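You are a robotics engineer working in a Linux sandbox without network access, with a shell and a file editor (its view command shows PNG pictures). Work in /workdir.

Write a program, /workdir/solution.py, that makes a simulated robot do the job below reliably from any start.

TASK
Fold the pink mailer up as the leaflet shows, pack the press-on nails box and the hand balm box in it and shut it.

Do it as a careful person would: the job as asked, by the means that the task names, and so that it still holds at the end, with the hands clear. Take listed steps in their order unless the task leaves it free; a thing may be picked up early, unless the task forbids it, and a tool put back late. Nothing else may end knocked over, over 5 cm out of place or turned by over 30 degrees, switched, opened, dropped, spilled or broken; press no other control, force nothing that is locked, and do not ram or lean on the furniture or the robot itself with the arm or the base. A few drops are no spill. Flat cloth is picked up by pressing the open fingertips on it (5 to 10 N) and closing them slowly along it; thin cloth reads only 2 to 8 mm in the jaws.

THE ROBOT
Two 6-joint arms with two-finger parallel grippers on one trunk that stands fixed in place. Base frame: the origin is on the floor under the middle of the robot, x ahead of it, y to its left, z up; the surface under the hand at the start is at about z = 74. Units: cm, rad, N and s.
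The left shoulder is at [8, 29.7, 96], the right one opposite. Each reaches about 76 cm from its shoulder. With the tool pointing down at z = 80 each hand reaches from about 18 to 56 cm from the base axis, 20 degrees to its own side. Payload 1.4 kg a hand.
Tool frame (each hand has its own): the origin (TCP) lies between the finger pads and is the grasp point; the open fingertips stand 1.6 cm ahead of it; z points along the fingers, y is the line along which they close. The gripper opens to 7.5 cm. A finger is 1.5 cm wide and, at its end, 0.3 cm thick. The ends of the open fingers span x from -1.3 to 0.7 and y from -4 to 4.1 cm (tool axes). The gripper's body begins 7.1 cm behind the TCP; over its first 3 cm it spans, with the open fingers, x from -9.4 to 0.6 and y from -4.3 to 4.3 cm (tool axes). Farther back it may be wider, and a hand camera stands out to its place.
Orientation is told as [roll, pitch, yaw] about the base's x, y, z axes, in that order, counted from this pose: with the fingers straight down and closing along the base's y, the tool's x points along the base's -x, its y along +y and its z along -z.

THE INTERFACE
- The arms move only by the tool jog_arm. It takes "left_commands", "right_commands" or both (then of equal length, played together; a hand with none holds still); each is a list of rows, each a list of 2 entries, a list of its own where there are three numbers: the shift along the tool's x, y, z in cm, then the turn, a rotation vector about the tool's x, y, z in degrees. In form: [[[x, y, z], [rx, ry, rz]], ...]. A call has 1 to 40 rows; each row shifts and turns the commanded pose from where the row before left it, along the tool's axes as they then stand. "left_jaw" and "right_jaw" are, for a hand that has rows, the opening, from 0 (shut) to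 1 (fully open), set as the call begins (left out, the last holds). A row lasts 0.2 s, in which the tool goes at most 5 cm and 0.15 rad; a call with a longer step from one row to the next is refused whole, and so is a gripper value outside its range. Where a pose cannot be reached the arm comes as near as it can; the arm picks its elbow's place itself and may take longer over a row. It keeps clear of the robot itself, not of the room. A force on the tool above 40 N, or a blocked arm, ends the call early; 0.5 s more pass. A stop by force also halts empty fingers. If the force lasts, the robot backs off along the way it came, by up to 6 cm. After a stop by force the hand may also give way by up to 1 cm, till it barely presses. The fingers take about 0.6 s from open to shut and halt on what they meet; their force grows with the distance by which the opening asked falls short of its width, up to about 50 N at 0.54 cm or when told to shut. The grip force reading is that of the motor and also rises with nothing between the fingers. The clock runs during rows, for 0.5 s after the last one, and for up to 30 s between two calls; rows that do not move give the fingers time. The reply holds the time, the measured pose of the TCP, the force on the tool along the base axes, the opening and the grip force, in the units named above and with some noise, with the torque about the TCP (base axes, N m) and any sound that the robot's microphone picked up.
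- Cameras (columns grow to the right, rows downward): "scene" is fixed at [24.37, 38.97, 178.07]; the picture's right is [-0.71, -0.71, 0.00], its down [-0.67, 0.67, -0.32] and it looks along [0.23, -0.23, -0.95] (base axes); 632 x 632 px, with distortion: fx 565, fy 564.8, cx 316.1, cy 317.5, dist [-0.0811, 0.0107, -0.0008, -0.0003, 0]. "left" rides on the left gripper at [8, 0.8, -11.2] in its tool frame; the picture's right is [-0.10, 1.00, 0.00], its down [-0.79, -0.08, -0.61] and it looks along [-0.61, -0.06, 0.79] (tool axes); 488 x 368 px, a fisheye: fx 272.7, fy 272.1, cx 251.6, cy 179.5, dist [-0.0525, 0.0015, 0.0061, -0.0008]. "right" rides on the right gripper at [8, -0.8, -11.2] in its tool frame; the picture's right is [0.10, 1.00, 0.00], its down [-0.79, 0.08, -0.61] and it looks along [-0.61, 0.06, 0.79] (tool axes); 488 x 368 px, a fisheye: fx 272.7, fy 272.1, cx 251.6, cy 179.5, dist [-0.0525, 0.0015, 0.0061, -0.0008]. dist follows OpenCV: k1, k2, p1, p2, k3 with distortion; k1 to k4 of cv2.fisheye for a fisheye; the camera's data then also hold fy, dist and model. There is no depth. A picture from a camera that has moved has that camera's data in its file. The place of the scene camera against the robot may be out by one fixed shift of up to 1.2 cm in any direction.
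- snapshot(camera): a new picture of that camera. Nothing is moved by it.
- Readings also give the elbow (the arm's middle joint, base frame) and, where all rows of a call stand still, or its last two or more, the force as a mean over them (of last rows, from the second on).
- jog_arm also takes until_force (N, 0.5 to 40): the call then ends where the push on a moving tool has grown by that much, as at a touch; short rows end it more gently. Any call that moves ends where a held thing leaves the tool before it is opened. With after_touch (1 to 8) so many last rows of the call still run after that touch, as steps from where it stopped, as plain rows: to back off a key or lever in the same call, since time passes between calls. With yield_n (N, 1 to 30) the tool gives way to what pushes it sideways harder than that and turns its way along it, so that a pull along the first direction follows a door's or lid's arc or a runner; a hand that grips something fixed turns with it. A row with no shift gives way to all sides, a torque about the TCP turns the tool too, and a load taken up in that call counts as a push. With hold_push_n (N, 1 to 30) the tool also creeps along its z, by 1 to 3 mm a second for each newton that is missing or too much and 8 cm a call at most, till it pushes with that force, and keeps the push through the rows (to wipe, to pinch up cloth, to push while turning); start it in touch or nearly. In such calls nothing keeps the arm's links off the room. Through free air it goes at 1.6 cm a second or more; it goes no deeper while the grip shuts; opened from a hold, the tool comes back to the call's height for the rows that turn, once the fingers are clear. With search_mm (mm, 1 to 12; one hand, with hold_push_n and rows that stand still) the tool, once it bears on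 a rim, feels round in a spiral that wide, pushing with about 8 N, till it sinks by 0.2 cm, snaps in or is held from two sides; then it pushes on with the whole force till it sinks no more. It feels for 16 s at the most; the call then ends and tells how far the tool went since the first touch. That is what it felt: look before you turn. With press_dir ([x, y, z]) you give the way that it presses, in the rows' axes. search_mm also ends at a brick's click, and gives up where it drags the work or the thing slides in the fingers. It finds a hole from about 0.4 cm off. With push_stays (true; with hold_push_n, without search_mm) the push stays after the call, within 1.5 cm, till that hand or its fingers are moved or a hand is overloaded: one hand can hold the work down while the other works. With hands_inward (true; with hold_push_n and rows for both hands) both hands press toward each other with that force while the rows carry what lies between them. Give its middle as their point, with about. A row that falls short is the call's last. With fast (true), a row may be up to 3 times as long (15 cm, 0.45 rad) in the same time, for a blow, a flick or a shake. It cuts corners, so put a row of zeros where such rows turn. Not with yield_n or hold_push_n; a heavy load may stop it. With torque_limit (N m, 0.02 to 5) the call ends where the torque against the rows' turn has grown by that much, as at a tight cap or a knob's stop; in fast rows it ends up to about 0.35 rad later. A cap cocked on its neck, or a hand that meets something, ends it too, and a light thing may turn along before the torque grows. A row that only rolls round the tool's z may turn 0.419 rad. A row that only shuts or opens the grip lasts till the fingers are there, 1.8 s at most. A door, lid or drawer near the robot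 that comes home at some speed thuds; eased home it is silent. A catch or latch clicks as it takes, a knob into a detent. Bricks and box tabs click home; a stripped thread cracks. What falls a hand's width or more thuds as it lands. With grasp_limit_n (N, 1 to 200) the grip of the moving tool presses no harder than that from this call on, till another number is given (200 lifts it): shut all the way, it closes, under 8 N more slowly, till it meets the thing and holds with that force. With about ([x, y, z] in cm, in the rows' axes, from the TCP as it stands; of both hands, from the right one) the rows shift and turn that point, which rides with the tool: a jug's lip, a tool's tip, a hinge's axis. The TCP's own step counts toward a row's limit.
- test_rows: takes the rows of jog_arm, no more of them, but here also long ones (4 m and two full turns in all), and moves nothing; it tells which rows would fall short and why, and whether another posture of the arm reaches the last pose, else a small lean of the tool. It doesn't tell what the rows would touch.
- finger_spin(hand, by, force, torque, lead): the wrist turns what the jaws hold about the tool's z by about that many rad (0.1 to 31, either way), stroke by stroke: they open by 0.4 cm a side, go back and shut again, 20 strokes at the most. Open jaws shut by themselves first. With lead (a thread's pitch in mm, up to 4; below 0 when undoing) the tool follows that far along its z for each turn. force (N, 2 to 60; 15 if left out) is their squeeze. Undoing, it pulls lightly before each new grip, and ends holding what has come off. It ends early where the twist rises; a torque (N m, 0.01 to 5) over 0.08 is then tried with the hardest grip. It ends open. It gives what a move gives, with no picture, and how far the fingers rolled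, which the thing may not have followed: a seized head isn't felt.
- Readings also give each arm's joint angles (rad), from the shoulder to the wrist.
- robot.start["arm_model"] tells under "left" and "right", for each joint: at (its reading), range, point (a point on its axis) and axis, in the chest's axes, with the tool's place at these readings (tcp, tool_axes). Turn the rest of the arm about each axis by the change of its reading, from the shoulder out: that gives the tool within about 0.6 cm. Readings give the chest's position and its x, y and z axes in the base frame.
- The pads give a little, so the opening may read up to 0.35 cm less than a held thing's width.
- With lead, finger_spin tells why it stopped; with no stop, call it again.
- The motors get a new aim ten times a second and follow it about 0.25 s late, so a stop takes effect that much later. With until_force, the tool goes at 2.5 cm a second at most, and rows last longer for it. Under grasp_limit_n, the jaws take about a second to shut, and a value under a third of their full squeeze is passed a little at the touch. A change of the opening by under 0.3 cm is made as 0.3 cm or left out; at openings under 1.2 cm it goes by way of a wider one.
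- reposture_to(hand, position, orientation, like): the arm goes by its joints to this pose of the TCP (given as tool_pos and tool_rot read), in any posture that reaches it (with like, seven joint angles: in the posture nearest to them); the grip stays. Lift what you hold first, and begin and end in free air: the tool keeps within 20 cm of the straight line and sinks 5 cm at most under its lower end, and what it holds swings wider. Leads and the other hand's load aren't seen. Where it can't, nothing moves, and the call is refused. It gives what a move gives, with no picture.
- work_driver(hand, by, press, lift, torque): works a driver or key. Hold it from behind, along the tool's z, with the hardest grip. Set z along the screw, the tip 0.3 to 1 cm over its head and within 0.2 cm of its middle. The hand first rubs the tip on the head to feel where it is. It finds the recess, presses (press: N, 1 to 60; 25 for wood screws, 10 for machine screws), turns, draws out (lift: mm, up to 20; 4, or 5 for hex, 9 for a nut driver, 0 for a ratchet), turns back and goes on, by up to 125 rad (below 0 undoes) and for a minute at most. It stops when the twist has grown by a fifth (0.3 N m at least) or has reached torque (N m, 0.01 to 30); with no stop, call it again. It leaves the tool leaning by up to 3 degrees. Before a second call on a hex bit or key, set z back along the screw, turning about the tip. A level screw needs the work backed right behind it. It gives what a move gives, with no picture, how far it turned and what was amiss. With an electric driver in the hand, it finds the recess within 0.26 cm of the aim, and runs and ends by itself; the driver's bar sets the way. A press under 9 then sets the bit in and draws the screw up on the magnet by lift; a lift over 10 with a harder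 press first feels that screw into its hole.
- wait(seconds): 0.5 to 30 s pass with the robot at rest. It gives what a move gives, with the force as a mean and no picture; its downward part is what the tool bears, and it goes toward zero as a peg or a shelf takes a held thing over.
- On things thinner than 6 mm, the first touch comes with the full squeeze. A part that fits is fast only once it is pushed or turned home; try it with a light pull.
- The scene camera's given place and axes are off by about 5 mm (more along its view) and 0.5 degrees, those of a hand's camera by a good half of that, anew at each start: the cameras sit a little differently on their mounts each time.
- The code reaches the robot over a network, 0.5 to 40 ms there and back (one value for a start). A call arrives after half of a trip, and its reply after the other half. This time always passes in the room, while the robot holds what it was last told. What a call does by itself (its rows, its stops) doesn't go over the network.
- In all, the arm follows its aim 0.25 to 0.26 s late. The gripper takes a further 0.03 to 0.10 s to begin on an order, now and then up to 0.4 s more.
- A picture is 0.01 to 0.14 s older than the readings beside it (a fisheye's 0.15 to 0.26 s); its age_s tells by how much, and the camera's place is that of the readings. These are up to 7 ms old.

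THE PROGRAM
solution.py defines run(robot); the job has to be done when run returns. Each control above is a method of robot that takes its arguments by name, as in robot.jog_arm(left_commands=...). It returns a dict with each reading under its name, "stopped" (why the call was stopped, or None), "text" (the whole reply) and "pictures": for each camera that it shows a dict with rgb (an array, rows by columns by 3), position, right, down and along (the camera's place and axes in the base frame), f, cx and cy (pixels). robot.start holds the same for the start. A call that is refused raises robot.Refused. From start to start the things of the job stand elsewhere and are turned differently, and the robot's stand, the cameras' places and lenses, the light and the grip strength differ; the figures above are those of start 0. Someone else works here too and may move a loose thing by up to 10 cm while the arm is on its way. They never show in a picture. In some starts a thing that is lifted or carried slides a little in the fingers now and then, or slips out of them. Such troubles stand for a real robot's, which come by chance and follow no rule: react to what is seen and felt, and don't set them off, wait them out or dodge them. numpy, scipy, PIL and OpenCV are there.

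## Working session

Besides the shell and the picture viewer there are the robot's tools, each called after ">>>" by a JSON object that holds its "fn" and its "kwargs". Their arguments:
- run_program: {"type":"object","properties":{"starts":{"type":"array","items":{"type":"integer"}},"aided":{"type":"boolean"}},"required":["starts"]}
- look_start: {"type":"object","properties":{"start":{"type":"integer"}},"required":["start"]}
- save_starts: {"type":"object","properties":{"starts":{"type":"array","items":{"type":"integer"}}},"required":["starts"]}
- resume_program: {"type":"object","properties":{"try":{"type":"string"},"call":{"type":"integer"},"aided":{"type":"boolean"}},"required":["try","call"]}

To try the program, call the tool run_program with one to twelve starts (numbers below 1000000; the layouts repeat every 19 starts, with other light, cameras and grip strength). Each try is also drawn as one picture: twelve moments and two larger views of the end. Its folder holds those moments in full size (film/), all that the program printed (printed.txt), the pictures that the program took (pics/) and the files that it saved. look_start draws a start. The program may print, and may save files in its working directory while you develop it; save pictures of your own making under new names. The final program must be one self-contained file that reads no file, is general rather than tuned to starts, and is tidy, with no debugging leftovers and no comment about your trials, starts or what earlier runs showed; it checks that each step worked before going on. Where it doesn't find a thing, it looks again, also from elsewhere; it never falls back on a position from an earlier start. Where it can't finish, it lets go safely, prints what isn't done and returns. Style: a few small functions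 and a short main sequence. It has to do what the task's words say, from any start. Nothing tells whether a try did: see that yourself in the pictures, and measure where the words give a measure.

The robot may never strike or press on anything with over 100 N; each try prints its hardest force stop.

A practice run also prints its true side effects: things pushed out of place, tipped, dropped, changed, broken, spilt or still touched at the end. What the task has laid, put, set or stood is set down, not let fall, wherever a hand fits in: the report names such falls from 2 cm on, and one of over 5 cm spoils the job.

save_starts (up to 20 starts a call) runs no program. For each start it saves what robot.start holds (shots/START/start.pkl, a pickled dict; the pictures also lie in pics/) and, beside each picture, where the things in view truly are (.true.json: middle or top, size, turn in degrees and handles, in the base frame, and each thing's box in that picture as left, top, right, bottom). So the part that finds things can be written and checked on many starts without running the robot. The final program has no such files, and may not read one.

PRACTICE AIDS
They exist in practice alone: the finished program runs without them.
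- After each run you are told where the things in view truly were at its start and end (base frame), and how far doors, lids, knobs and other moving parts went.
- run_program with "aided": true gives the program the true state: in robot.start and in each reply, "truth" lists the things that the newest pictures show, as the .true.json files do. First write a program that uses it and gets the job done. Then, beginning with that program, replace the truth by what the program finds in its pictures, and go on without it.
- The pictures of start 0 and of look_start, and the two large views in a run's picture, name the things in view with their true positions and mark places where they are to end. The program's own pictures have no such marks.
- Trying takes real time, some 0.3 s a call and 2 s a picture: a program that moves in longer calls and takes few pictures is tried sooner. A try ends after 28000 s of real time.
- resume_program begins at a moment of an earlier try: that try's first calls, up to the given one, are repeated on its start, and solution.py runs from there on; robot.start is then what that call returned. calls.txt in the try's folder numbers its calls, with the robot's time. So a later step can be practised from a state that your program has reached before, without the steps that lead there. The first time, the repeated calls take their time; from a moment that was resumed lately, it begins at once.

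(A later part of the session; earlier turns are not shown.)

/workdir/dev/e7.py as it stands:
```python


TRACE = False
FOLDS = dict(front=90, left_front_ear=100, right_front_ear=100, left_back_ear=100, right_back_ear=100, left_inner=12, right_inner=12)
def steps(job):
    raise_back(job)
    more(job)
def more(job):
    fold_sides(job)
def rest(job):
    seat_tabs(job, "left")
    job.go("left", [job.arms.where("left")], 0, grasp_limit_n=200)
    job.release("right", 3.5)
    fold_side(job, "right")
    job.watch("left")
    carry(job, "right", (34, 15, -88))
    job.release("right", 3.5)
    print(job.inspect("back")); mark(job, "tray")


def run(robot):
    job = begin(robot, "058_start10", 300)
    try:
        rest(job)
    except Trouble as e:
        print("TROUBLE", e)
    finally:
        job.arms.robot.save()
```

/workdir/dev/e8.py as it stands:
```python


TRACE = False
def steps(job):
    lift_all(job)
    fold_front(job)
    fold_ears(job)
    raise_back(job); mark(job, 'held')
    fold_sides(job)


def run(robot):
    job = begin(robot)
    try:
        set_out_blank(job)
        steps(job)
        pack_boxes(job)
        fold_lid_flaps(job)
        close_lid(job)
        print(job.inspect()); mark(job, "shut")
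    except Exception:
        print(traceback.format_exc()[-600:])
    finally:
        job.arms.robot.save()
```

```bash
cd /workdir/dev && cat mk.sh && wc -l p*.py aid.py e7.py e8.py && cat p1_geo.py p2_rig.py p3_model.py
```

```text
#!/bin/bash
# usage: mk.sh eN.py  -> solution.py = parts + aid + experiment ; L.py = parts + aid
cd /workdir/dev; cat p[0-9]*.py aid.py > L.py; cat L.py $@ > ../solution.py; cp ../solution.py S.py
  140 p1_geo.py
   96 p2_rig.py
   74 p3_model.py
  137 p4_see.py
   74 p5_eyes.py
  152 p6_job.py
  249 p7_fold.py
  143 p8_pack.py
   54 p9_shut.py
  107 aid.py
   28 e7.py
   24 e8.py
 1278 total
import re

import cv2
import numpy as np
from numpy.linalg import inv, norm
from scipy.ndimage import map_coordinates
from scipy.optimize import least_squares
from scipy.spatial.transform import Rotation

# ---------------------------------------------------------------- geometry

TABLE = 74.0
X, Y, Z = np.eye(3)
DOWN = np.diag([-1.0, 1.0, -1.0])


def unit(v):
    return np.asarray(v, float) / norm(v)


def cos(degrees):
    return np.cos(np.radians(degrees))


def sin(degrees):
    return np.sin(np.radians(degrees))


def turn(axis, degrees=1.0):
    return cv2.Rodrigues(np.radians(np.asarray(axis, float) * degrees))[0]


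def turn_vector(R):
    return Rotation.from_matrix(R).as_rotvec(degrees=True)


def pose(R=np.eye(3), p=(0, 0, 0)):
    T = np.eye(4)
    T[:3, :3], T[:3, 3] = R, p
    return T


def flat_pose(x, y, yaw, z=TABLE):
    return pose(turn(Z, yaw), (x, y, z))


def apply(T, points):
    return np.asarray(points, float) @ T[:3, :3].T + T[:3, 3]


def between(A, B, t):
    return pose(A[:3, :3] @ turn(turn_vector(A[:3, :3].T @ B[:3, :3]), t), A[:3, 3] * (1 - t) + B[:3, 3] * t)


def aim(fingers, camera_side):
    """Tool axes with the fingers along one direction and the camera toward another."""
    z = unit(fingers)
    y = unit(np.cross(z, camera_side))
    return np.array([np.cross(y, z), y, z]).T


def leaning(lean, bearing):
    """Tool axes that lean from the upright toward a bearing, with the camera on that side."""
    side = turn(Z, bearing) @ X
    return aim(-side * sin(lean) - Z * cos(lean), side * cos(lean) - Z * sin(lean))


# ---------------------------------------------------------------- arms

HANDS = ("left", "right")
SIDE = {"left": -1, "right": 1}
OTHER = {"left": "right", "right": "left"}
JOINT_LOW = np.degrees([-2.5, -1.536, 0.44, -1.536, 0.035, -2.059])
JOINT_HIGH = np.degrees([1.28, 2.059, 3.054, 1.536, 3.107, 2.059])
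JOINT_LAG = np.array([0.25, 0.8, 0.6, 0.3, 0.28, 0.35])
JOINT_SAG = np.array([0, 0, 0.2, 0, 0, 0])
JOINT_STIFFNESS = np.array([80, 80, 80, 10, 10, 10])
UPPER_ARM, FOREARM, FOREARM_BEND = 26.4, np.hypot(24.5, 6.0), np.arctan2(6.0, 24.5)
WRIST_TO_TCP = np.array([4.4, 0, 16.63])
FLANGE = turn(Y, 90)
TIP = np.array([0.4, 0, 1.6])
OPEN = 7.5


def shoulder(hand):
    return np.array([6, -30 * SIDE[hand], 96.0])


def forward(hand, q):
    s = SIDE[hand]
    R1 = turn(Z, s * q[0])
    R3 = R1 @ turn(Y, q[1] + q[2] - 90)
    R4 = R3 @ turn(Y, q[3])
    wrist = R1 @ [2 + UPPER_ARM * sin(q[1]), 0, UPPER_ARM * cos(q[1])] + R3 @ [24.5, 0, 6] + R4 @ [7.4, 0, 0]
    R = R4 @ turn(Z, s * (90 - q[4])) @ turn(X, s * q[5]) @ FLANGE
    return pose(R, shoulder(hand) + wrist + R @ WRIST_TO_TCP)


def inverse(hand, T):
    s = SIDE[hand]
    wrist = apply(T, -WRIST_TO_TCP) - shoulder(hand)
    yaw = np.arctan2(wrist[1], wrist[0])
    R = turn(Z, -np.degrees(yaw)) @ T[:3, :3] @ FLANGE.T
    pitch = np.arctan2(-R[0, 0], -R[2, 0]) + np.pi / 2
    swing, roll = np.arcsin(R[1, 0]), np.arctan2(-R[1, 2], R[1, 1])
    r, z = np.hypot(wrist[0], wrist[1]) - 2 - 7.4 * np.cos(pitch), wrist[2] + 7.4 * np.sin(pitch)
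    elbow = np.arccos(np.clip((r * r + z * z - UPPER_ARM ** 2 - FOREARM ** 2) / (2 * UPPER_ARM * FOREARM), -1, 1))
    lift = np.arctan2(r, z) - np.arctan2(FOREARM * np.sin(elbow), UPPER_ARM + FOREARM * np.cos(elbow))
    elbow += FOREARM_BEND
    return np.degrees([s * yaw, lift, elbow, pitch + np.pi / 2 - lift - elbow, np.pi / 2 - s * swing, s * roll])


def joint_room(hand, T):
    """Degrees left to the nearest joint limit; below zero the pose is out of reach."""
    q = inverse(hand, T)
    return min((q - JOINT_LOW).min(), (JOINT_HIGH - q).min())


def pushing(hand, T, force, tip=TIP):
    """The pose to aim at so that the soft arm, held up at T, pushes there with this force (N)."""
    q = inverse(hand, T)
    levers = [(apply(forward(hand, q + dq), tip) - apply(forward(hand, q - dq), tip)) / np.radians(200) for dq in np.eye(6)]
    return forward(hand, q + np.degrees(np.dot(levers, force) / JOINT_STIFFNESS))


def raised(T, height):
    return pose(p=height * Z) @ T


def landing(hand, T, force):
    """A path that comes down softly at T and then presses there."""
    return [raised(T, 1), raised(T, 0.45), T] + [pushing(hand, T, -f * Z) for f in np.linspace(0, force, int(force / 4) + 2)[1:]]


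def reaching(hand, point, least=0):
    """The pose with the fingertips at a point, leaning toward the shoulder as far as the reach asks for."""
    out = (point - shoulder(hand)) * [1, 1, 0]
    lean = np.clip(2 * (norm(out) - 42), least, 45)
    axes = aim(unit(out) * sin(lean) - Z * cos(lean), -out)
    return pose(axes, point - axes @ TIP)


class Trouble(Exception):
    """A step cannot be finished."""


class Arms:
    """Moves both hands along true poses, making up for joint friction and joint offsets."""

    def __init__(self, robot):
        self.robot, self.reply = robot, robot.start
        self.offset = {h: np.zeros(6) for h in HANDS}
        self.drive = {h: np.zeros(6) for h in HANDS}
        self.sent = {h: self.read_pose(h) for h in HANDS}
        self.goal = dict(self.sent)
        self.heard = ""

    def read_pose(self, hand):
        R = Rotation.from_euler("xyz", self.reply[hand + "_tool_rot"]).as_matrix() @ DOWN
        return pose(R, self.reply[hand + "_tool_pos"])

    def where(self, hand):
        return forward(hand, inverse(hand, self.read_pose(hand)) + self.offset[hand])

    def opening(self, hand):
        return self.reply[hand + "_gripper_width"]

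    def squeeze(self, hand):
        return self.reply[hand + "_finger_force"]

    def set_offsets(self, offsets):
        for hand, offset in offsets.items():
            self.goal[hand] = forward(hand, inverse(hand, self.goal[hand]) + offset - self.offset[hand])
            self.offset[hand] = offset

    def take(self, reply):
        self.reply = reply
        self.heard += reply["text"]

    def wait(self, seconds):
        self.take(self.robot.wait(seconds=seconds))

    def reposture(self, hand, T):
        rpy = Rotation.from_matrix(T[:3, :3] @ DOWN).as_euler("xyz")
        self.take(self.robot.reposture_to(hand=hand, position=T[:3, 3].tolist(), orientation=rpy.tolist()))
        self.sent[hand] = self.goal[hand] = T

    def command(self, hand, T):
        """The pose to ask for so that the hand, coming from its last goal, stops at T."""
        q = inverse(hand, T)
        self.drive[hand] = np.clip(self.drive[hand] + (q - inverse(hand, self.goal[hand])) / 0.3, -1, 1)
        self.goal[hand] = T
        return forward(hand, q - self.offset[hand] + JOINT_LAG * self.drive[hand] - JOINT_SAG)

    def row(self, hand, T):
        T = self.command(hand, T)
        step = inv(self.sent[hand]) @ T
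        share = min(1, 4.9 / (norm(step[:3, 3]) + 1e-9), 8.5 / (norm(turn_vector(step[:3, :3])) + 1e-9))
        step = between(np.eye(4), step, share)
        self.sent[hand] = self.sent[hand] @ step
        return [step[:3, 3].tolist(), turn_vector(step[:3, :3]).tolist()]

    def move(self, paths, speed=18.0, jaws=None, hold=0, **options):
        """Run each hand through its list of poses (cm/s); jaws gives openings in cm. False if cut short."""
        points = {}
        for hand, path in paths.items():
            points[hand] = []
            for A, B in zip([self.goal[hand]] + path, path or [self.goal[hand]]):
                step = inv(A) @ B
                n = int(max(norm(step[:3, 3]) * 5 / speed, norm(turn_vector(step[:3, :3])) / 7.5)) + 1
                points[hand] += [between(A, B, (k + 1) / n) for k in range(n)]
        count = max(map(len, points.values()), default=0) + hold
        options.update({h + "_jaw": width / 7.5 for h, width in (jaws or {}).items()})
        done = 0
        while done < count:
            rows = {h + "_commands": [self.row(h, p[min(k, len(p) - 1)]) for k in range(done, min(done + 40, count))]
                    for h, p in points.items()}
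            self.take(self.robot.jog_arm(**rows, **options))
            stopped = self.reply["stopped"] or ""
            let_go = re.search(r"row (\d+).*held thing", stopped)
            done += int(let_go[1]) if let_go else 40
            if let_go:
                points, count = {hand: points.get(hand, [self.goal[hand]]) for hand in HANDS}, max(count, done + 1)
                self.rest(HANDS)
            elif stopped or "out of reach" in self.reply["text"]:
                self.rest(HANDS if stopped else points)
                return False
        return True

    def rest(self, hands):
        """After a call that was cut short, aim the hands at where they are."""
        stopped = self.reply["stopped"]
        for hand in hands:
            if not stopped:
                self.reposture(hand, self.read_pose(hand))
            self.sent[hand], self.goal[hand] = self.read_pose(hand), self.where(hand)


# ---------------------------------------------------------------- the mailer's die cut
# Mailer axes: x to its right, y toward its lid, z up; the origin is under the middle of its floor.

CARD = 0.3
HALF_LENGTH, HALF_DEPTH, HEIGHT = 9.32, 5.65, 5.81
EAR_HINGE, EAR_LENGTH = 8.98, 5.17
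RIM, INNER = 0.67, 5.6
WING_HINGE, LID, TUCK = 8.2, 11.0, 5.1
EAR_OUTLINE = [(0.35, 0), (0.35, 4.77), (0.75, EAR_LENGTH), (4.18, EAR_LENGTH), (5.47, 2.62), (5.62, 0)]
WING_OUTLINE = [(0.26, 0), (0.7, 1.3), (1.5, 2.4), (2.55, 3.3), (5, 4.8), (8.65, 4.8), (10.34, 0)]


def die_cut():
    """Each panel's parent, hinge frame in that parent, and outline (along the hinge, away from it)."""
    def mirrored(*half):
        return np.vstack([half, np.array(half)[::-1] * [-1, 1]])

    def strip(half, depth):
        return mirrored((half, 0), (half, depth))

    def end_flap(parent, end, hinge, outline):
        return parent, flat_pose(end * hinge, 0, -90 * end, 0), np.array(outline) * [-end, 1]

    panels = {"floor": (None, flat_pose(0, 0, 0, CARD / 2), strip(HALF_LENGTH, 2 * HALF_DEPTH) - [0, HALF_DEPTH]),
              "front": ("floor", flat_pose(0, -HALF_DEPTH, 180, 0), strip(EAR_HINGE, 5.75)),
              "back": ("floor", flat_pose(0, HALF_DEPTH, 0, 0), strip(EAR_HINGE, HEIGHT)),
              "lid": ("back", flat_pose(0, HEIGHT, 0, 0), strip(WING_HINGE, LID)),
              "tuck": ("lid", flat_pose(0, LID, 0, 0), mirrored((7.7, 0), (7.7, 3.2), (7.1, 4.5), (5.8, TUCK)))}
    for side, s in SIDE.items():
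        panels[side + " outer"] = "floor", flat_pose(s * HALF_LENGTH, 0, -90 * s, 0), strip(5.82, HEIGHT)
        panels[side + " rim"] = side + " outer", flat_pose(0, HEIGHT, 0, 0), strip(5.38, RIM)
        panels[side + " inner"] = side + " rim", flat_pose(0, RIM, 0, 0), mirrored((5.38, 0), (5.15, INNER))
        panels[side + " front ear"] = end_flap("front", -s, EAR_HINGE, EAR_OUTLINE)
        panels[side + " back ear"] = end_flap("back", s, EAR_HINGE, EAR_OUTLINE)
        panels[side + " wing"] = end_flap("lid", s, WING_HINGE, WING_OUTLINE)
    return panels


PANELS = die_cut()
FLAT = dict.fromkeys(PANELS, 0.0)
PLACE = ("x", "y", "yaw")


def mailer_frame(shape):
    return flat_pose(*(shape[k] for k in PLACE))


def changed(shape, keys, amounts):
    return {**shape, **{k: shape[k] + a for k, a in zip(keys, amounts)}}


def panel_frames(shape):
    """Where each panel is, for a shape: the mailer's x, y and yaw and the angle of each fold."""
    frames = {None: mailer_frame(shape)}
    for name, (parent, hinge, _) in PANELS.items():
        frames[name] = frames[parent] @ hinge @ pose(turn(X, shape[name]))
    return frames


def along_outline(outline):
    corners = np.c_[outline, np.zeros(len(outline))]
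    return np.vstack([np.linspace(a, b, int(norm(b - a) / 0.6) + 1, endpoint=False)
                      for a, b in zip(corners, np.roll(corners, -1, 0))])


EDGES = {name: along_outline(panel[2]) for name, panel in PANELS.items()}


def mailer_faces(shape, eye):
    """Points round the face of each panel that is turned toward the eye."""
    frames = panel_frames(shape)
    return [apply(frames[n], e + Z * CARD / 2 * np.sign((eye - frames[n][:3, 3]) @ frames[n][:3, 2])) for n, e in EDGES.items()]
```

```bash
cd /workdir/dev && cat p4_see.py p5_eyes.py
```

```text
# ---------------------------------------------------------------- pictures

COLOURS = {"grey": (0.03, -0.05), "wood": (0.16, -0.29), "pink": (0.3, -0.01), "red": (0.9, 0.05),
           "purple": (0.25, 0.3), "green": (-0.25, -0.18), "teal": (-0.45, 0.05), "blue": (-0.3, 0.4)}
CELL = 0.4
GRID = np.stack(np.meshgrid(np.arange(-10, 100, CELL), np.arange(-70, 80, CELL), 0), -1)[:, :, 0]


def cells(points):
    return (np.asarray(points)[..., :2] - GRID[0, 0, :2]) / CELL


def best_match(evidence, outlines_at, yaws):
    """Slide and turn a figure over a map of evidence. Returns the share of it that is borne out, its x, y and yaw."""
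    found = []
    for yaw in yaws:
        outlines = [outline[:, :2] / CELL for outline in outlines_at(yaw)]
        low, high = np.vstack(outlines).min(0), np.vstack(outlines).max(0)
        figure = np.zeros((high - low + 2).astype(int)[::-1], np.float32)
        for outline in outlines:
            cv2.fillPoly(figure, [np.round(outline - low).astype(np.int32)], 1)
        _, score, _, corner = cv2.minMaxLoc(cv2.matchTemplate(evidence, figure / figure.sum(), cv2.TM_CCORR))
        found.append((score, *((corner - low) * CELL + GRID[0, 0, :2]), yaw))
    return max(found)


def colour_masks(rgb, level):
    """Sort the pixels by hue (log red and log blue over green), allowing for the camera's colour cast."""
    hue = level[..., [0, 2]] - level[..., [1]]
    lit, known = rgb.max(2) > 45, np.array(list(COLOURS.values()), np.float32)
    for _ in range(2):
        label = np.argmin([((hue - c) ** 2).sum(2) for c in known], 0)
        casts = [np.median(hue[lit & (label == k)] - known[k], 0) for k in range(3) if (lit & (label == k)).sum() > 2000]
        hue = hue - np.sum(casts, 0) / 3
    return {name: np.where(lit, label, 0) == k for k, name in enumerate(COLOURS)}


def opened(mask, size):
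    return cv2.morphologyEx(mask.astype(np.uint8), cv2.MORPH_OPEN, np.ones((size, size), np.uint8)) > 0


def distance_to(mask):
    return cv2.distanceTransform((~mask).astype(np.uint8), cv2.DIST_L2, cv2.DIST_MASK_PRECISE)


def sample(image, pixels):
    return map_coordinates(image, [pixels[..., 1], pixels[..., 0]], output=float, order=1, mode="nearest")


def largest(mask):
    _, labels, stats, _ = cv2.connectedComponentsWithStats(mask.astype(np.uint8))
    return labels == 1 + np.argmax(np.r_[stats[1:, cv2.CC_STAT_AREA], 0])


def camera_frame(picture):
    axes = np.array([picture[k] for k in ("right", "down", "along")]).T
    return pose(Rotation.from_matrix(axes).as_matrix(), picture["position"])


class View:
    """One picture, its colours and its camera."""

    def __init__(self, picture):
        self.picture = picture
        self.frame = camera_frame(picture)
        level = np.log(cv2.GaussianBlur(picture["rgb"].astype(np.float32), (0, 0), 0.8) + 8)
        self.masks = colour_masks(picture["rgb"], level)
        self.masks["wood"] &= level[..., 0] > np.percentile(level[..., 0], 85) - 0.7
        bright = np.median(level[..., 1][self.masks["wood"] | self.masks["pink"]])
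        self.masks["white"] = self.masks["grey"] & (level[..., 2] > bright - 0.05)
        self.masks["black"] = self.masks["grey"] & (level[..., 1] < bright - 1.0)
        self.gradient = np.hypot(cv2.Sobel(level[..., 1], -1, 1, 0), cv2.Sobel(level[..., 1], -1, 0, 1))

    def pixels(self, points, frame=None):
        p, k = self.picture, self.picture["dist"]
        x, y, z = np.moveaxis(apply(inv(self.frame if frame is None else frame), points), -1, 0)
        r = np.hypot(x, y) + 1e-9
        t = np.arctan2(r, z) if p["model"] == "fisheye" else r / z
        scale = t * np.polyval([*(k if p["model"] == "fisheye" else k[:2])[::-1], 1], np.minimum(t * t, 2.5)) / r
        return np.stack([x * scale * p["f"] + p["cx"], y * scale * p["fy"] + p["cy"]], -1)

    def from_above(self, image, z=TABLE):
        """The image laid out over the cells of GRID, as if all that it shows were at height z."""
        pixels = self.pixels(GRID + z * Z).astype(np.float32)
        return cv2.remap(image.astype(np.float32), pixels, None, cv2.INTER_LINEAR)

    def draw(self, faces, frame=None, line=cv2.FILLED):
        image = np.zeros(self.picture["rgb"].shape[:2], np.uint8)
        for face in faces:
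            cv2.drawContours(image, [np.round(self.pixels(face, frame)).astype(np.int32)], 0, 1, line)
        return image > 0


class Outline:
    """The border of one colour in a view, as a signed distance, and where nothing hides that border."""

    def __init__(self, view, inside, outside):
        self.view, self.inside = view, opened(inside, 3)
        hidden = np.pad(opened(~self.inside & ~opened(outside, 3), 5)[1:-1, 1:-1], 1, constant_values=True)
        self.outside = ~self.inside & ~hidden
        self.distance = cv2.GaussianBlur(np.minimum(distance_to(self.inside), 99) - np.minimum(distance_to(self.outside), 99), (0, 0), 1)
        self.clear = distance_to(hidden)
        self.contrast = np.clip(view.gradient - 0.15, 0, 0.5) * (self.distance < 3)

    def visible_border(self, faces, frame):
        pixels = self.view.pixels(np.vstack(faces), frame)
        drawn = ~opened(~self.view.draw(faces, frame), 5)
        return (sample(distance_to(~drawn), pixels) < 2) & (sample(self.clear, pixels) > 3)

    def agreement(self, faces):
        """How well faces cover the colour and their edges the contrasts in it."""
        drawn, edges = self.view.draw(faces), self.view.draw(faces, line=3)
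        return self.contrast[edges].sum() + (self.inside[drawn].sum() - self.outside[drawn].sum()) / 30


def card_outline(view):
    return Outline(view, view.masks["pink"], view.masks["wood"])


def fit(outlines, scene_of, spread):
    """Fit numbers (each zero, give or take its spread) so that scene_of(numbers), a list of (faces, camera frame),
    lies on the outlines. Returns the numbers and how far each border point still misses, in pixels."""
    def misses(numbers):
        return np.concatenate([sample(o.distance, o.view.pixels(np.vstack(faces)[pick], frame))
                               for o, pick, (faces, frame) in zip(outlines, picks, scene_of(numbers))])

    spread, z = np.asarray(spread, float), np.zeros(len(spread))
    for tolerance in (12, 6, 3, 1.5, 1.5):
        picks = [o.visible_border(*seen) for o, seen in zip(outlines, scene_of(z * spread))]
        z = least_squares(lambda z: np.r_[soften(misses(z * spread), tolerance), 3 * z], z, max_nfev=8).x
    return z * spread, np.abs(misses(z * spread))


def soften(misses, tolerance):
    return np.sign(misses) * tolerance * np.sqrt(np.log1p((misses / tolerance) ** 2))


def nudged(T, numbers):
    """T turned about its own origin by three numbers and shifted by three more."""
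    return pose(turn(numbers[:3]) @ T[:3, :3], T[:3, 3] + numbers[3:6])


def fingertip_shift(view, tool):
    """How far a hand's camera sits from its given place (tool axes), judged by the open fingertips."""
    tips, seen = np.array([[0.6, -3.98, 1.6], [0.6, 3.98, 1.6]]), []
    for x, y in view.pixels(apply(tool, tips)).astype(int):
        patch = cv2.GaussianBlur(view.picture["rgb"][y - 25:y + 35, x - 35:x + 35, 0], (0, 0), 0.8)
        patch = cv2.resize(patch, None, fx=4, fy=4, interpolation=cv2.INTER_CUBIC)
        rows, columns = np.nonzero(largest(opened(patch <= np.percentile(patch, [5, 60]) @ [0.6, 0.4], 9)))
        seen.append([x - 35 + (columns[rows < rows.min() + 8].mean() - 1.5) / 4, y - 25 + (rows.min() - 1.5) / 4])
    return least_squares(lambda shift: (view.pixels(apply(tool, tips - shift)) - seen).ravel(), np.zeros(3)).x


class Eyes:
    """The three cameras, with what has been learnt about their true places."""

    def __init__(self, robot, arms):
        self.robot, self.arms = robot, arms
        self.mount = {h: inv(arms.read_pose(h)) @ camera_frame(robot.start["pictures"][h]) for h in HANDS}
        self.shift = {h: np.zeros(3) for h in HANDS}
        self.scene_error = np.zeros(6)

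    def raw(self, camera):
        return View(self.robot.snapshot(camera=camera)["pictures"][camera])

    def look(self, camera):
        view = self.raw(camera)
        if camera == "scene":
            view.frame = nudged(view.frame, self.scene_error)
        else:
            q = inverse(camera, view.frame @ inv(self.mount[camera])) + self.arms.offset[camera]
            view.frame = forward(camera, q) @ pose(p=self.shift[camera]) @ self.mount[camera]
        return view

    def sightings(self, hand, views, shape):
        """For each usable view of the flat blank: the joint readings and the hand's true pose."""
        tools = [view.frame @ inv(self.mount[hand]) for view in views]
        self.shift[hand] = np.clip(np.median(list(map(fingertip_shift, views, tools)), 0), -0.7, 0.7)
        mount, found = pose(p=self.shift[hand]) @ self.mount[hand], []
        for view, tool in zip(views, tools):
            faces = mailer_faces(shape, view.frame[:3, 3])
            error, misses = fit([card_outline(view)], lambda e: [(faces, nudged(tool, e) @ mount)], [4, 4, 4, 1.5, 1.5, 1])
            if (misses < 1.5).sum() > max(80, 0.7 * len(misses)):
                found.append((inverse(hand, tool), nudged(tool, error)))
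        return found

    def calibrate(self, views, shape):
        """Learn the joint offsets and the scene camera's error from the flat blank. False if it was not seen well."""
        seen = {hand: self.sightings(hand, views[hand], shape) for hand in views}
        if any(len(seen[hand]) < len(views[hand]) for hand in views):
            return False

        def errors(numbers):
            moved = mailer_frame(changed(shape, PLACE, numbers[:3])) @ inv(mailer_frame(shape))
            parts = [numbers[:3]]
            for hand, offset in zip(seen, numbers[3:].reshape(-1, 6)):
                parts.append(offset / [0.7, 1.2, 1.5, 3, 1.5, 4])
                for q, tool in seen[hand]:
                    miss = inv(forward(hand, q + offset)) @ moved @ tool
                    parts += [turn_vector(miss[:3, :3]) / 0.3, miss[:3, 3] / 0.1]
            return np.concatenate(parts)

        numbers = least_squares(errors, np.zeros(3 + 6 * len(seen))).x
        self.arms.set_offsets(dict(zip(seen, numbers[3:].reshape(-1, 6))))
        shape.update(changed(shape, PLACE, numbers[:3]))
        view = self.raw("scene")
        faces = mailer_faces(shape, view.frame[:3, 3])
        self.scene_error = fit([card_outline(view)], lambda e: [(faces, nudged(view.frame, e))], [0.5] * 3 + [0.8] * 3)[0]
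        return True
```

```bash
cd /workdir/dev && cat p6_job.py p7_fold.py
```

```text
# ---------------------------------------------------------------- the job

CAMERAS = ("scene", "left", "right")


class Job:
    """The arms, the cameras and what is known about the mailer."""

    def __init__(self, robot):
        self.arms = Arms(robot)
        self.eyes = Eyes(robot, self.arms)
        self.shape = dict(FLAT)
        self.filled = CARD

    def tip(self, axes, point, side=0.0):
        """The hand's pose with a fingertip (side: its place along the tool's y) at a point, all in the mailer's axes."""
        return mailer_frame(self.shape) @ pose(axes, point - axes @ (TIP + side * Y))

    def push(self, hand, T, force):
        return pushing(hand, T, turn(Z, self.shape["yaw"]) @ force)

    def go(self, hand, path, jaw=None, **options):
        return self.arms.move({hand: path}, jaws={} if jaw is None else {hand: jaw}, **options)

    def release(self, hand, opening):
        self.go(hand, [self.arms.where(hand)])
        self.go(hand, [], opening, hold=1)

    def sweep(self, hand, stations, tip=TIP, tolerance=1.0):
        """Take a fingertip through (pose, expected force) stations, aiming farther where the card holds it back."""
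        lead = np.zeros(3)
        for T, force in stations:
            for _ in range(2):
                self.go(hand, [pose(p=lead) @ pushing(hand, T, force, tip)])
                miss = apply(T, tip) - apply(self.arms.where(hand), tip)
                trace(self, hand, tip, f"lead={lead.round(1)} miss={miss.round(1)}")
                lead = np.clip(lead + 0.7 * miss, (-5, -5, -1.5), (5, 5, 1.5))
                if norm(miss) < tolerance:
                    break

    def travel(self, goals, jaws):
        """Bring hands to new poses by way of a height that clears the walls."""
        def high(T):
            return raised(T, max(0, TABLE + 10 - T[2, 3]))

        now = {hand: self.arms.where(hand) for hand in goals}
        self.arms.move({hand: [T, high(T)] for hand, T in now.items() if T[2, 3] < TABLE + 9}, 22)
        self.arms.move({hand: [high(T)] for hand, T in goals.items()}, 22, {h: w for h, w in jaws.items() if w < self.arms.opening(h)})
        self.arms.move({hand: [high(T), T] for hand, T in goals.items()}, jaws=jaws)

    def lookout(self, hand, farther=0):
        s = SIDE[hand]
        return self.tip(leaning(32, 90 - 125 * s), ((17 + farther) * s, -5.5, 11))

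    def track(self, cameras, folds=()):
        """Fit the mailer's place and some folds to new pictures. Returns the share of its border that fits."""
        outlines = [card_outline(self.eyes.look(c)) for c in cameras]

        def agreement(shape):
            return sum(o.agreement(mailer_faces(shape, o.view.frame[:3, 3])) for o in outlines)

        self.shape, share = fit_mailer(outlines, self.shape)
        for fold in folds:
            angles = sorted(range(-51, 140, 3), key=lambda a: abs(a - self.shape[fold]))
            self.shape = max(({**self.shape, fold: a} for a in angles), key=agreement)
        if folds:
            self.shape, share = fit_mailer(outlines, self.shape)
        return share

    def watch(self, hand, *folds):
        self.travel({hand: self.lookout(hand, 6)}, {hand: OPEN})
        return self.track(["scene", hand], folds)

    def inspect(self, *folds):
        self.travel({h: self.lookout(h) for h in HANDS}, dict.fromkeys(HANDS, OPEN))
        return self.track(CAMERAS, folds)


def fit_mailer(outlines, shape):
    def scene_of(numbers):
        return [(mailer_faces(changed(shape, PLACE, numbers), o.view.frame[:3, 3]), o.view.frame) for o in outlines]

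    numbers, misses = fit(outlines, scene_of, [1, 1, 4])
    return changed(shape, PLACE, numbers), (misses < 3).sum() / max(len(misses), 60)


def clear_view(job):
    for hand, s in SIDE.items():
        job.arms.reposture(hand, pose(turn(Z, -45 * s) @ DOWN, (22, -50 * s, 100)))


def find_blank(job, view):
    def outlines_at(yaw):
        return mailer_faces(dict(FLAT, x=0, y=0, yaw=yaw), 200 * Z)

    evidence = view.from_above(view.masks["pink"] * 1.0 - view.masks["wood"])
    score, *place = best_match(evidence, outlines_at, range(-270, 90, 4))
    job.shape, _ = fit_mailer([card_outline(view)], dict(FLAT, **dict(zip(PLACE, place))))
    return score > 0.45


def work_spot(job, view):
    """The place for the blank that suits the arms best and leaves room round it."""
    def footprint(x, y, yaw):
        return cells(apply(flat_pose(x, y, yaw), points))

    blank = distance_to(view.draw(mailer_faces(job.shape, 200 * Z))) < 6
    taken = opened(view.from_above(~view.masks["wood"] & ~blank) > 0.5, 4) & (GRID[..., 0] > 25)
    room = distance_to(taken) * CELL
    points = np.vstack(mailer_faces(dict(FLAT, x=0, y=0, yaw=0), 200 * Z) + [[(-31, 0, 0), (-31, 8, 0), (25, -2, 0), (25, 2, 0), (17.5, 9, 0), (17.5, 12, 0)]])
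    spots = [(x, y, yaw) for x in range(35, 38) for y in range(4, 30) for yaw in range(-93, -80, 3)]
    return min(spots, key=lambda s: norm((np.array(s) - (37, 11, -87)) * (6, 1, 1)) + 30 * max(0, 1.6 - sample(room, footprint(*s)).min()))


def calibrate(job, hands):
    """Look at the flat blank from the kinds of pose in which the hands will work."""
    middle = flat_pose(np.clip(job.shape["x"], 32, 38), job.shape["y"], -90)
    views = {hand: [] for hand in hands}
    for lean, camera, point in (((-0.5, 0.1), (1, -0.4), (9, -3, 10)), ((-0.6, 0.1), (0, -1), (12, 5, 9)), ((-0.1, 0.35), (0, -1), (11, 1, 10))):
        flips = {hand: np.array([SIDE[hand], 1, 1]) for hand in hands}
        paths = {hand: [middle @ pose(aim(f * (*lean, -1), f * (*camera, 0)), f * point)] for hand, f in flips.items()}
        job.arms.move(paths, speed=24, jaws=dict.fromkeys(hands, OPEN), hold=1)
        for hand in hands:
            views[hand].append(job.eyes.raw(hand))
    return job.eyes.calibrate(views, job.shape)


def drag_blank(job, spot):
    """Slide the blank toward a spot under a pressed fingertip of each hand."""
    paths = {}
    for hand, point in (("left", (-5, 9, CARD)), ("right", (16, 1, CARD))):
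        way = [reaching(hand, apply(between(mailer_frame(job.shape), flat_pose(*spot), t), point)) for t in np.linspace(0, 1, 12)]
        pull = (way[-1] - way[0])[:3, 3]
        pressed = [pushing(hand, T, pull * min(4, k + 1) / max(norm(pull), 1) - 7 * Z) for k, T in enumerate(way)]
        paths[hand] = [raised(way[0], 4)] + landing(hand, way[0], 7) + pressed + [pressed[-1], way[-1], raised(way[-1], 7)]
    job.arms.move({hand: path[:1] for hand, path in paths.items()}, jaws=dict.fromkeys(HANDS, 0))
    job.arms.move(paths)


def set_out_blank(job):
    clear_view(job)
    view = job.eyes.look("scene")
    find_blank(job, view)
    spot = work_spot(job, view)
    for _ in range(6):
        if norm((np.array([job.shape[k] for k in PLACE]) - spot) * (1.2, 0.6, 0.35)) < 1.2:
            break
        drag_blank(job, spot)
        print(spot, find_blank(job, job.eyes.look("scene"))); mark(job, "drag")
    print(calibrate(job, HANDS)); mark(job, "cal")


# ---------------------------------------------------------------- folding

class Crease:
    """Poses of an open hand that straddles a crease, given by where its outer fingertip is."""

    def __init__(self, job, panel, point, camera, lean, back, opening):
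        self.panel, self.lean, self.back, self.opening = panel, lean, back, opening
        self.frame = panel_frames({**job.shape, panel: 0})[panel]
        inward = inv(self.frame) @ mailer_frame(job.shape)
        self.camera = X * np.sign(inward[0, :3] @ camera)
        self.along, self.length, _ = apply(inward, (*point, 0))
        self.finger = TIP - self.camera[0] * opening / 2 * Y

    def at(self, angle, radius):
        lean = np.interp(angle, (10, 80), np.broadcast_to(self.lean, 2))
        axes = turn(X, -self.back) @ aim(-Z * cos(lean) - self.camera * sin(lean), self.camera)
        return self.frame @ pose(axes, turn(X, angle) @ [self.along, radius, -CARD / 2] - axes @ self.finger)

    def way(self, angle):
        return self.frame[:3, :3] @ turn(X, angle) @ Z

    def swung(self, T, angle):
        return self.frame @ pose(turn(X, angle)) @ inv(self.frame) @ T


def nip_edge(job, panel, point, camera):
    """Pinch a flat panel between its edge and the card behind its crease and tip it up. True if it came along."""
    def room(choice):
        crease = Crease(job, panel, point, camera, choice[1], 1.3, OPEN)
        return min(8, *(joint_room(choice[0], crease.swung(crease.at(0, crease.length), a)) for a in (0, 42)))

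    hand, lean = max([(h, lean) for h in HANDS[::-1 if point[0] > 0 else 1] for lean in (10, 18, 26)], key=room)
    crease, other = Crease(job, panel, point, camera, lean, 1.3, OPEN), OTHER[hand]
    job.travel({hand: raised(crease.at(0, crease.length + 0.4), 2.5), other: job.lookout(other, 0 if SIDE[hand] * point[0] > -5 else 16)}, {hand: OPEN})
    job.arms.wait(0.5)
    old = job.shape
    print("   track", round(job.track([hand]), 2), np.array([job.shape[k] - old[k] for k in PLACE]))
    crease = Crease(job, panel, point, camera, lean, 1.3, OPEN)
    start = crease.at(0, crease.length + 0.4)
    job.go(hand, [raised(start, 2.5)] * 2 + landing(hand, start, 16))
    probe(job, hand, crease, panel, "pressed")
    roll = [pushing(hand, crease.swung(start, a), -16 * Z, crease.finger * [1, -min(a / 8, 0.8), 1]) for a in (0.3, 0.6, 0.9, 1.2, 5, 11, 18, 25, 32, 39, 39.5, 40)]
    job.go(hand, roll, 0, grasp_limit_n=7.9)
    probe(job, hand, crease, panel, "rolled")
    held = job.arms.opening(hand) > (3 if job.arms.squeeze(hand) > 1 else crease.length - 0.5)
    job.go(hand, [crease.swung(start, 38)] * 2 + [raised(crease.swung(start, 25), 4)], OPEN, grasp_limit_n=200)
    return held


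def lift_edge(job, panel, point, camera):
    """Bend a flat panel up a little, so that a gap stays under its edge."""
    for _ in range(6):
        if nip_edge(job, panel, point, camera):
            job.shape[panel] = 12
            return
        job.inspect()
    raise Trouble(f"the {panel} panel would not lift")


def pin(job, hand, axes, point, force, jaw=OPEN):
    pinned = job.tip(axes, point)
    job.travel({hand: raised(pinned, 2)}, {hand: jaw})
    job.go(hand, landing(hand, pinned, force))


def fold_over(job, hand, crease, force, limit):
    """Slip a finger under a lifted panel, press the panel over to an angle and let it spring back."""
    length, rest = crease.length, 0.62 * limit - 10
    job.travel({hand: crease.at(80 / length, length + 1.1)}, {hand: crease.opening})
    job.go(hand, [crease.at(rise / length, length + beyond) for rise, beyond in ((33, 0.9), (17, 0.8), (17, 0.1), (22, -0.5), (33, -1))])
    arc = [(crease.at(a, length - 1.5), force * crease.way(np.clip(a - 10, 70, 150))) for a in (15, *np.linspace(35, limit, limit // 26), limit)]
    job.sweep(hand, arc, crease.finger)
    job.arms.wait(3.5)
    job.shape[crease.panel] = rest
    job.go(hand, [crease.at(a, length - 1.5) for a in np.linspace(limit, 0.65 * rest, 6)] + [crease.at(0.65 * rest, length + 2)])


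def hold_front(job, hand, along, press):
    """Pinch the standing front wall and bear down on it."""
    grip = job.tip(leaning(32, 90 - 90 * SIDE[hand]), (along * SIDE[hand], -HALF_DEPTH, 3.5))
    job.travel({hand: grip}, {hand: 3.5})
    job.go(hand, [], 0, hold=2, grasp_limit_n=200)
    job.go(hand, [pushing(hand, job.arms.where(hand), -press * Z)])


def swing_flap(job, hand, panel, heights, lean, first, force):
    """Turn an upright flap right round with one finger and pinch it to its wall, so that it springs back to square."""
    def at(angle, gap=4.5):
        radius, height = 3.25 + 0.65 * cos(angle), np.interp(angle, (60, 150), heights)
        axes = turn(Z, job.shape["yaw"]) @ leaning(lean, 90 - 90 * SIDE[hand] + np.interp(angle, (100, 177), (twist, 2)))
        return pose(axes, apply(frame, (height * np.sign(frame[2, 0]), radius * cos(angle), radius * sin(angle) - gap / 2)) - axes @ TIP)

    frame, twist = panel_frames({**job.shape, panel: 0})[panel], 6
    while twist < 21 and joint_room(hand, at(first)) < 16:
        twist += 3
    job.travel({hand: at(first) @ pose(p=-(3 + 3.5 * cos(lean)) * Z)}, {hand: 4.5})
    job.go(hand, [at(first)])
    job.sweep(hand, [(at(a), force * frame[:3, :3] @ turn(X, a) @ Z) for a in range(135, first + 70, -22)[::-1]], tolerance=0.8)
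    state(job.arms, "round", (hand,))
    job.go(hand, [at(177, 0)], 0, hold=2)
    job.arms.wait(3.5)
    state(job.arms, f"in {job.arms.opening(hand)}", (hand,))
    job.shape[panel] = 98
    job.go(hand, [at(a) for a in (130, 110, 90, 70)] + [at(70) @ pose(p=-5 * Z)], 4.5)


def swing_held(job, hand, panel, angle, push=0, press=0):
    """Turn a panel that a hand holds to an angle, pushing along the way and pressing down (N)."""
    hinge, start = panel_frames(job.shape)[panel], job.arms.where(hand)
    path = [hinge @ pose(turn(X, a)) @ inv(hinge) @ start for a in np.linspace(0, angle - job.shape[panel], 12)]
    job.go(hand, [pushing(hand, T, push * unit(np.cross(hinge[:3, 0], (T - hinge)[:3, 3])) - press * Z) for T in path[1:]])
    job.shape[panel] = angle
    state(job.arms, f"{panel} {angle:.0f}", (hand,))


def raise_back(job):
    """Turn the back wall up by its left ear, taking a new grip as often as needed, and keep hold of that ear."""
    def grip():
        ear = panel_frames({**job.shape, "left back ear": 92})["left back ear"]
        return pose(turn(Z, job.shape["yaw"]) @ leaning(-8, -90), apply(ear, (3.6, 3.4, 0)))

    job.travel({"left": raised(grip(), 6.5)}, {"left": 4})
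    for stroke in range(5):
        if stroke != 1:
            pin(job, "right", leaning(30, 0), (4.3, 0, CARD), 14, 0)
        job.go("left", [grip()])
        job.go("left", [], 0, hold=3)
        swing_held(job, "left", "back", min(job.shape["back"] + 65, 87), push=2.5)
        if stroke:
            job.watch("right", "back"); mark(job, "raised")
            if job.shape["back"] > 77:
                return swing_held(job, "left", "back", 88, press=4)
        job.arms.wait(3)
        swing_held(job, "left", "back", 0.63 * job.shape["back"] - 10)
        job.release("left", 2.5)
    raise Trouble("the back wall would not stand")


def roll_side(job, hand):
    """Push a side flap upright, then roll the hand about its outer fingertip so that the inner one breaks the rim's crease."""
    def at(out, up, roll, lean=33):
        return job.tip(turn(Y, s * roll) @ leaning(lean, -90), (s * (HALF_LENGTH + out), -0.4, up), -s * gap / 2)

    s, gap, other = SIDE[hand], 2.6, OTHER[hand]
    holding = job.arms.where(other)
    job.travel({hand: at(14, 4, 45, 10)}, {hand: gap})
    trace(job, hand, TIP - s * gap / 2 * Y, "before")
    job.go(hand, [at(7, 5, 50, 20), at(2, 5.1, 50)], speed=10)
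    trace(job, hand, TIP - s * gap / 2 * Y, "near")
    job.shape[hand + " outer"] = 90
    for roll, push, press in ((50, 4, 1.5), (35, 4.5, 3.5), (18, 4, 4.5), (0, 3, 5.5)):
        job.arms.move({hand: [job.push(hand, at(0, 5.1, roll), (-s * push, 0, -press))], other: [job.push(other, holding, (s * push, 0, -6))]}, 10)
        trace(job, hand, TIP - s * gap / 2 * Y, f"{roll}")
    job.shape.update({hand + " rim": 90, hand + " inner": 90, hand + " front ear": 90, hand + " back ear": 90, "back": 90, "front": 90})
    job.arms.move({hand: [pushing(hand, at(0.6, 3, 0), -3 * Z)], other: [pushing(other, holding, -6 * Z)]}, 10, {hand: 3.6})
    job.arms.wait(3)
    trace(job, hand, TIP, "3.6")


def seat_tabs(job, hand):
    """Pinch a rolled side flat near its foot, ease the grip and draw it down until its tabs click into their slots."""
    for grip, press in ((10, 20), (14, 26), (7.9, 16), (18, 28)):
        middle = apply(inv(mailer_frame(job.shape)) @ job.arms.where(hand), TIP)[0]
        low = job.tip(leaning(22, -90), (middle, -1.4, 2))
        job.arms.heard = ""
        job.go(hand, [pushing(hand, low, -2 * Z)], 3.6)
        job.go(hand, [], 0, hold=2, grasp_limit_n=200)
        trace(job, hand, TIP, f"full {job.arms.squeeze(hand)} {job.arms.opening(hand)}")
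        job.go(hand, [job.arms.where(hand)], 0, hold=1, grasp_limit_n=grip)
        trace(job, hand, TIP, f"pinched {job.arms.squeeze(hand)} {job.arms.opening(hand)}")
        start = job.arms.where(hand)
        for share in (0.5, 0.75, 1):
            if "click" not in job.arms.heard:
                job.go(hand, [pushing(hand, start, -press * share * Z)], speed=8)
                trace(job, hand, TIP, f"drawn {job.arms.squeeze(hand)} {job.arms.opening(hand)} {job.arms.reply[hand + '_ft_force']}")
        if "click" in job.arms.heard:
            return
        job.release(hand, 2)
    raise Trouble(f"the {hand} wall's tabs would not click home")


def carry(job, hand, spot):
    """Slide the mailer, held by a wall, to a spot."""
    start = job.arms.where(hand)
    end = flat_pose(*spot) @ inv(mailer_frame(job.shape)) @ start
    job.go(hand, [start, raised(start, 0.4), raised(end, 0.4), raised(end, -0.4)], speed=10)
    job.shape.update(zip(PLACE, spot))


def lift_all(job):
    for hand in HANDS[::-1]:
        lift_edge(job, hand + " inner", (21.4 * SIDE[hand], 0), -Y)
        lift_edge(job, hand + " back ear", (14.15 * SIDE[hand], 8), -Y)
    lift_edge(job, "front", (-3, -11.4), -X)
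    job.inspect(); mark(job, "lifted")


def fold_front(job):
    pin(job, "right", leaning(37, 0), (7.7, 5, CARD), 19)
    fold_over(job, "left", Crease(job, "front", (-2.8, -11.4), -X, 30, 8, OPEN), 4.5, 160)
    job.shape.update({h + " front ear": -35 for h in HANDS})
    print(job.inspect("front", "left front ear", "right front ear")); mark(job, "front")


def fold_ears(job):
    for hand in HANDS:
        hold_front(job, OTHER[hand], 6.2, 3)
        swing_flap(job, hand, hand + " front ear", (3.35, 3.35), 32, -110, 1)
        job.release(OTHER[hand], 3)
        print(job.inspect(hand + " front ear")); mark(job, "ear")
    for hand, s in SIDE.items():
        pin(job, OTHER[hand], *((leaning(28, -30), (5.5, 7, CARD)) if hand == "left" else (leaning(12, -100), (-6, 15, CARD))), 9)
        fold_over(job, hand, Crease(job, hand + " back ear", (14.15 * s, 8.5), -Y, 15, 35, 4), 1, 175)
        print(job.inspect()); mark(job, "back ear")


def hold_ears(job, hand):
    """Pinch both ears of one side, which keeps the back wall up and the mailer from turning."""
    grip = job.tip(leaning(33, -90), (8.6 * SIDE[hand], 0.1, 0.9))
    job.travel({hand: raised(grip, 6.5)}, {hand: 4.5})
    job.go(hand, [raised(grip, 1), grip], speed=10)
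    job.go(hand, [], 0, hold=3, grasp_limit_n=200)
    state(job.arms, f"ears {job.arms.opening(hand)}", (hand,))
    job.release(OTHER[hand], 3.5)


def fold_side(job, hand):
    other = OTHER[hand]
    job.watch(hand)
    carry(job, other, (38.5, job.shape["y"], -88))
    job.go(other, [pushing(other, job.arms.where(other), -8 * Z)])
    print(job.watch(hand)); mark(job, "side")
    fold_over(job, hand, Crease(job, hand + " outer", (21.4 * SIDE[hand], 0), -Y, (10, 28), 35, 4), 1, 94)
    roll_side(job, hand); mark(job, "rolled")
    seat_tabs(job, hand)
    job.go(hand, [job.arms.where(hand)], 0, grasp_limit_n=200)
    job.release(other, 3.5)


def fold_sides(job):
    hold_ears(job, "right")
    for hand in HANDS:
        fold_side(job, hand)
    job.watch("left")
    carry(job, "right", (34, 15, -88))
    job.release("right", 3.5)
    print(job.inspect("back")); mark(job, "tray")
```

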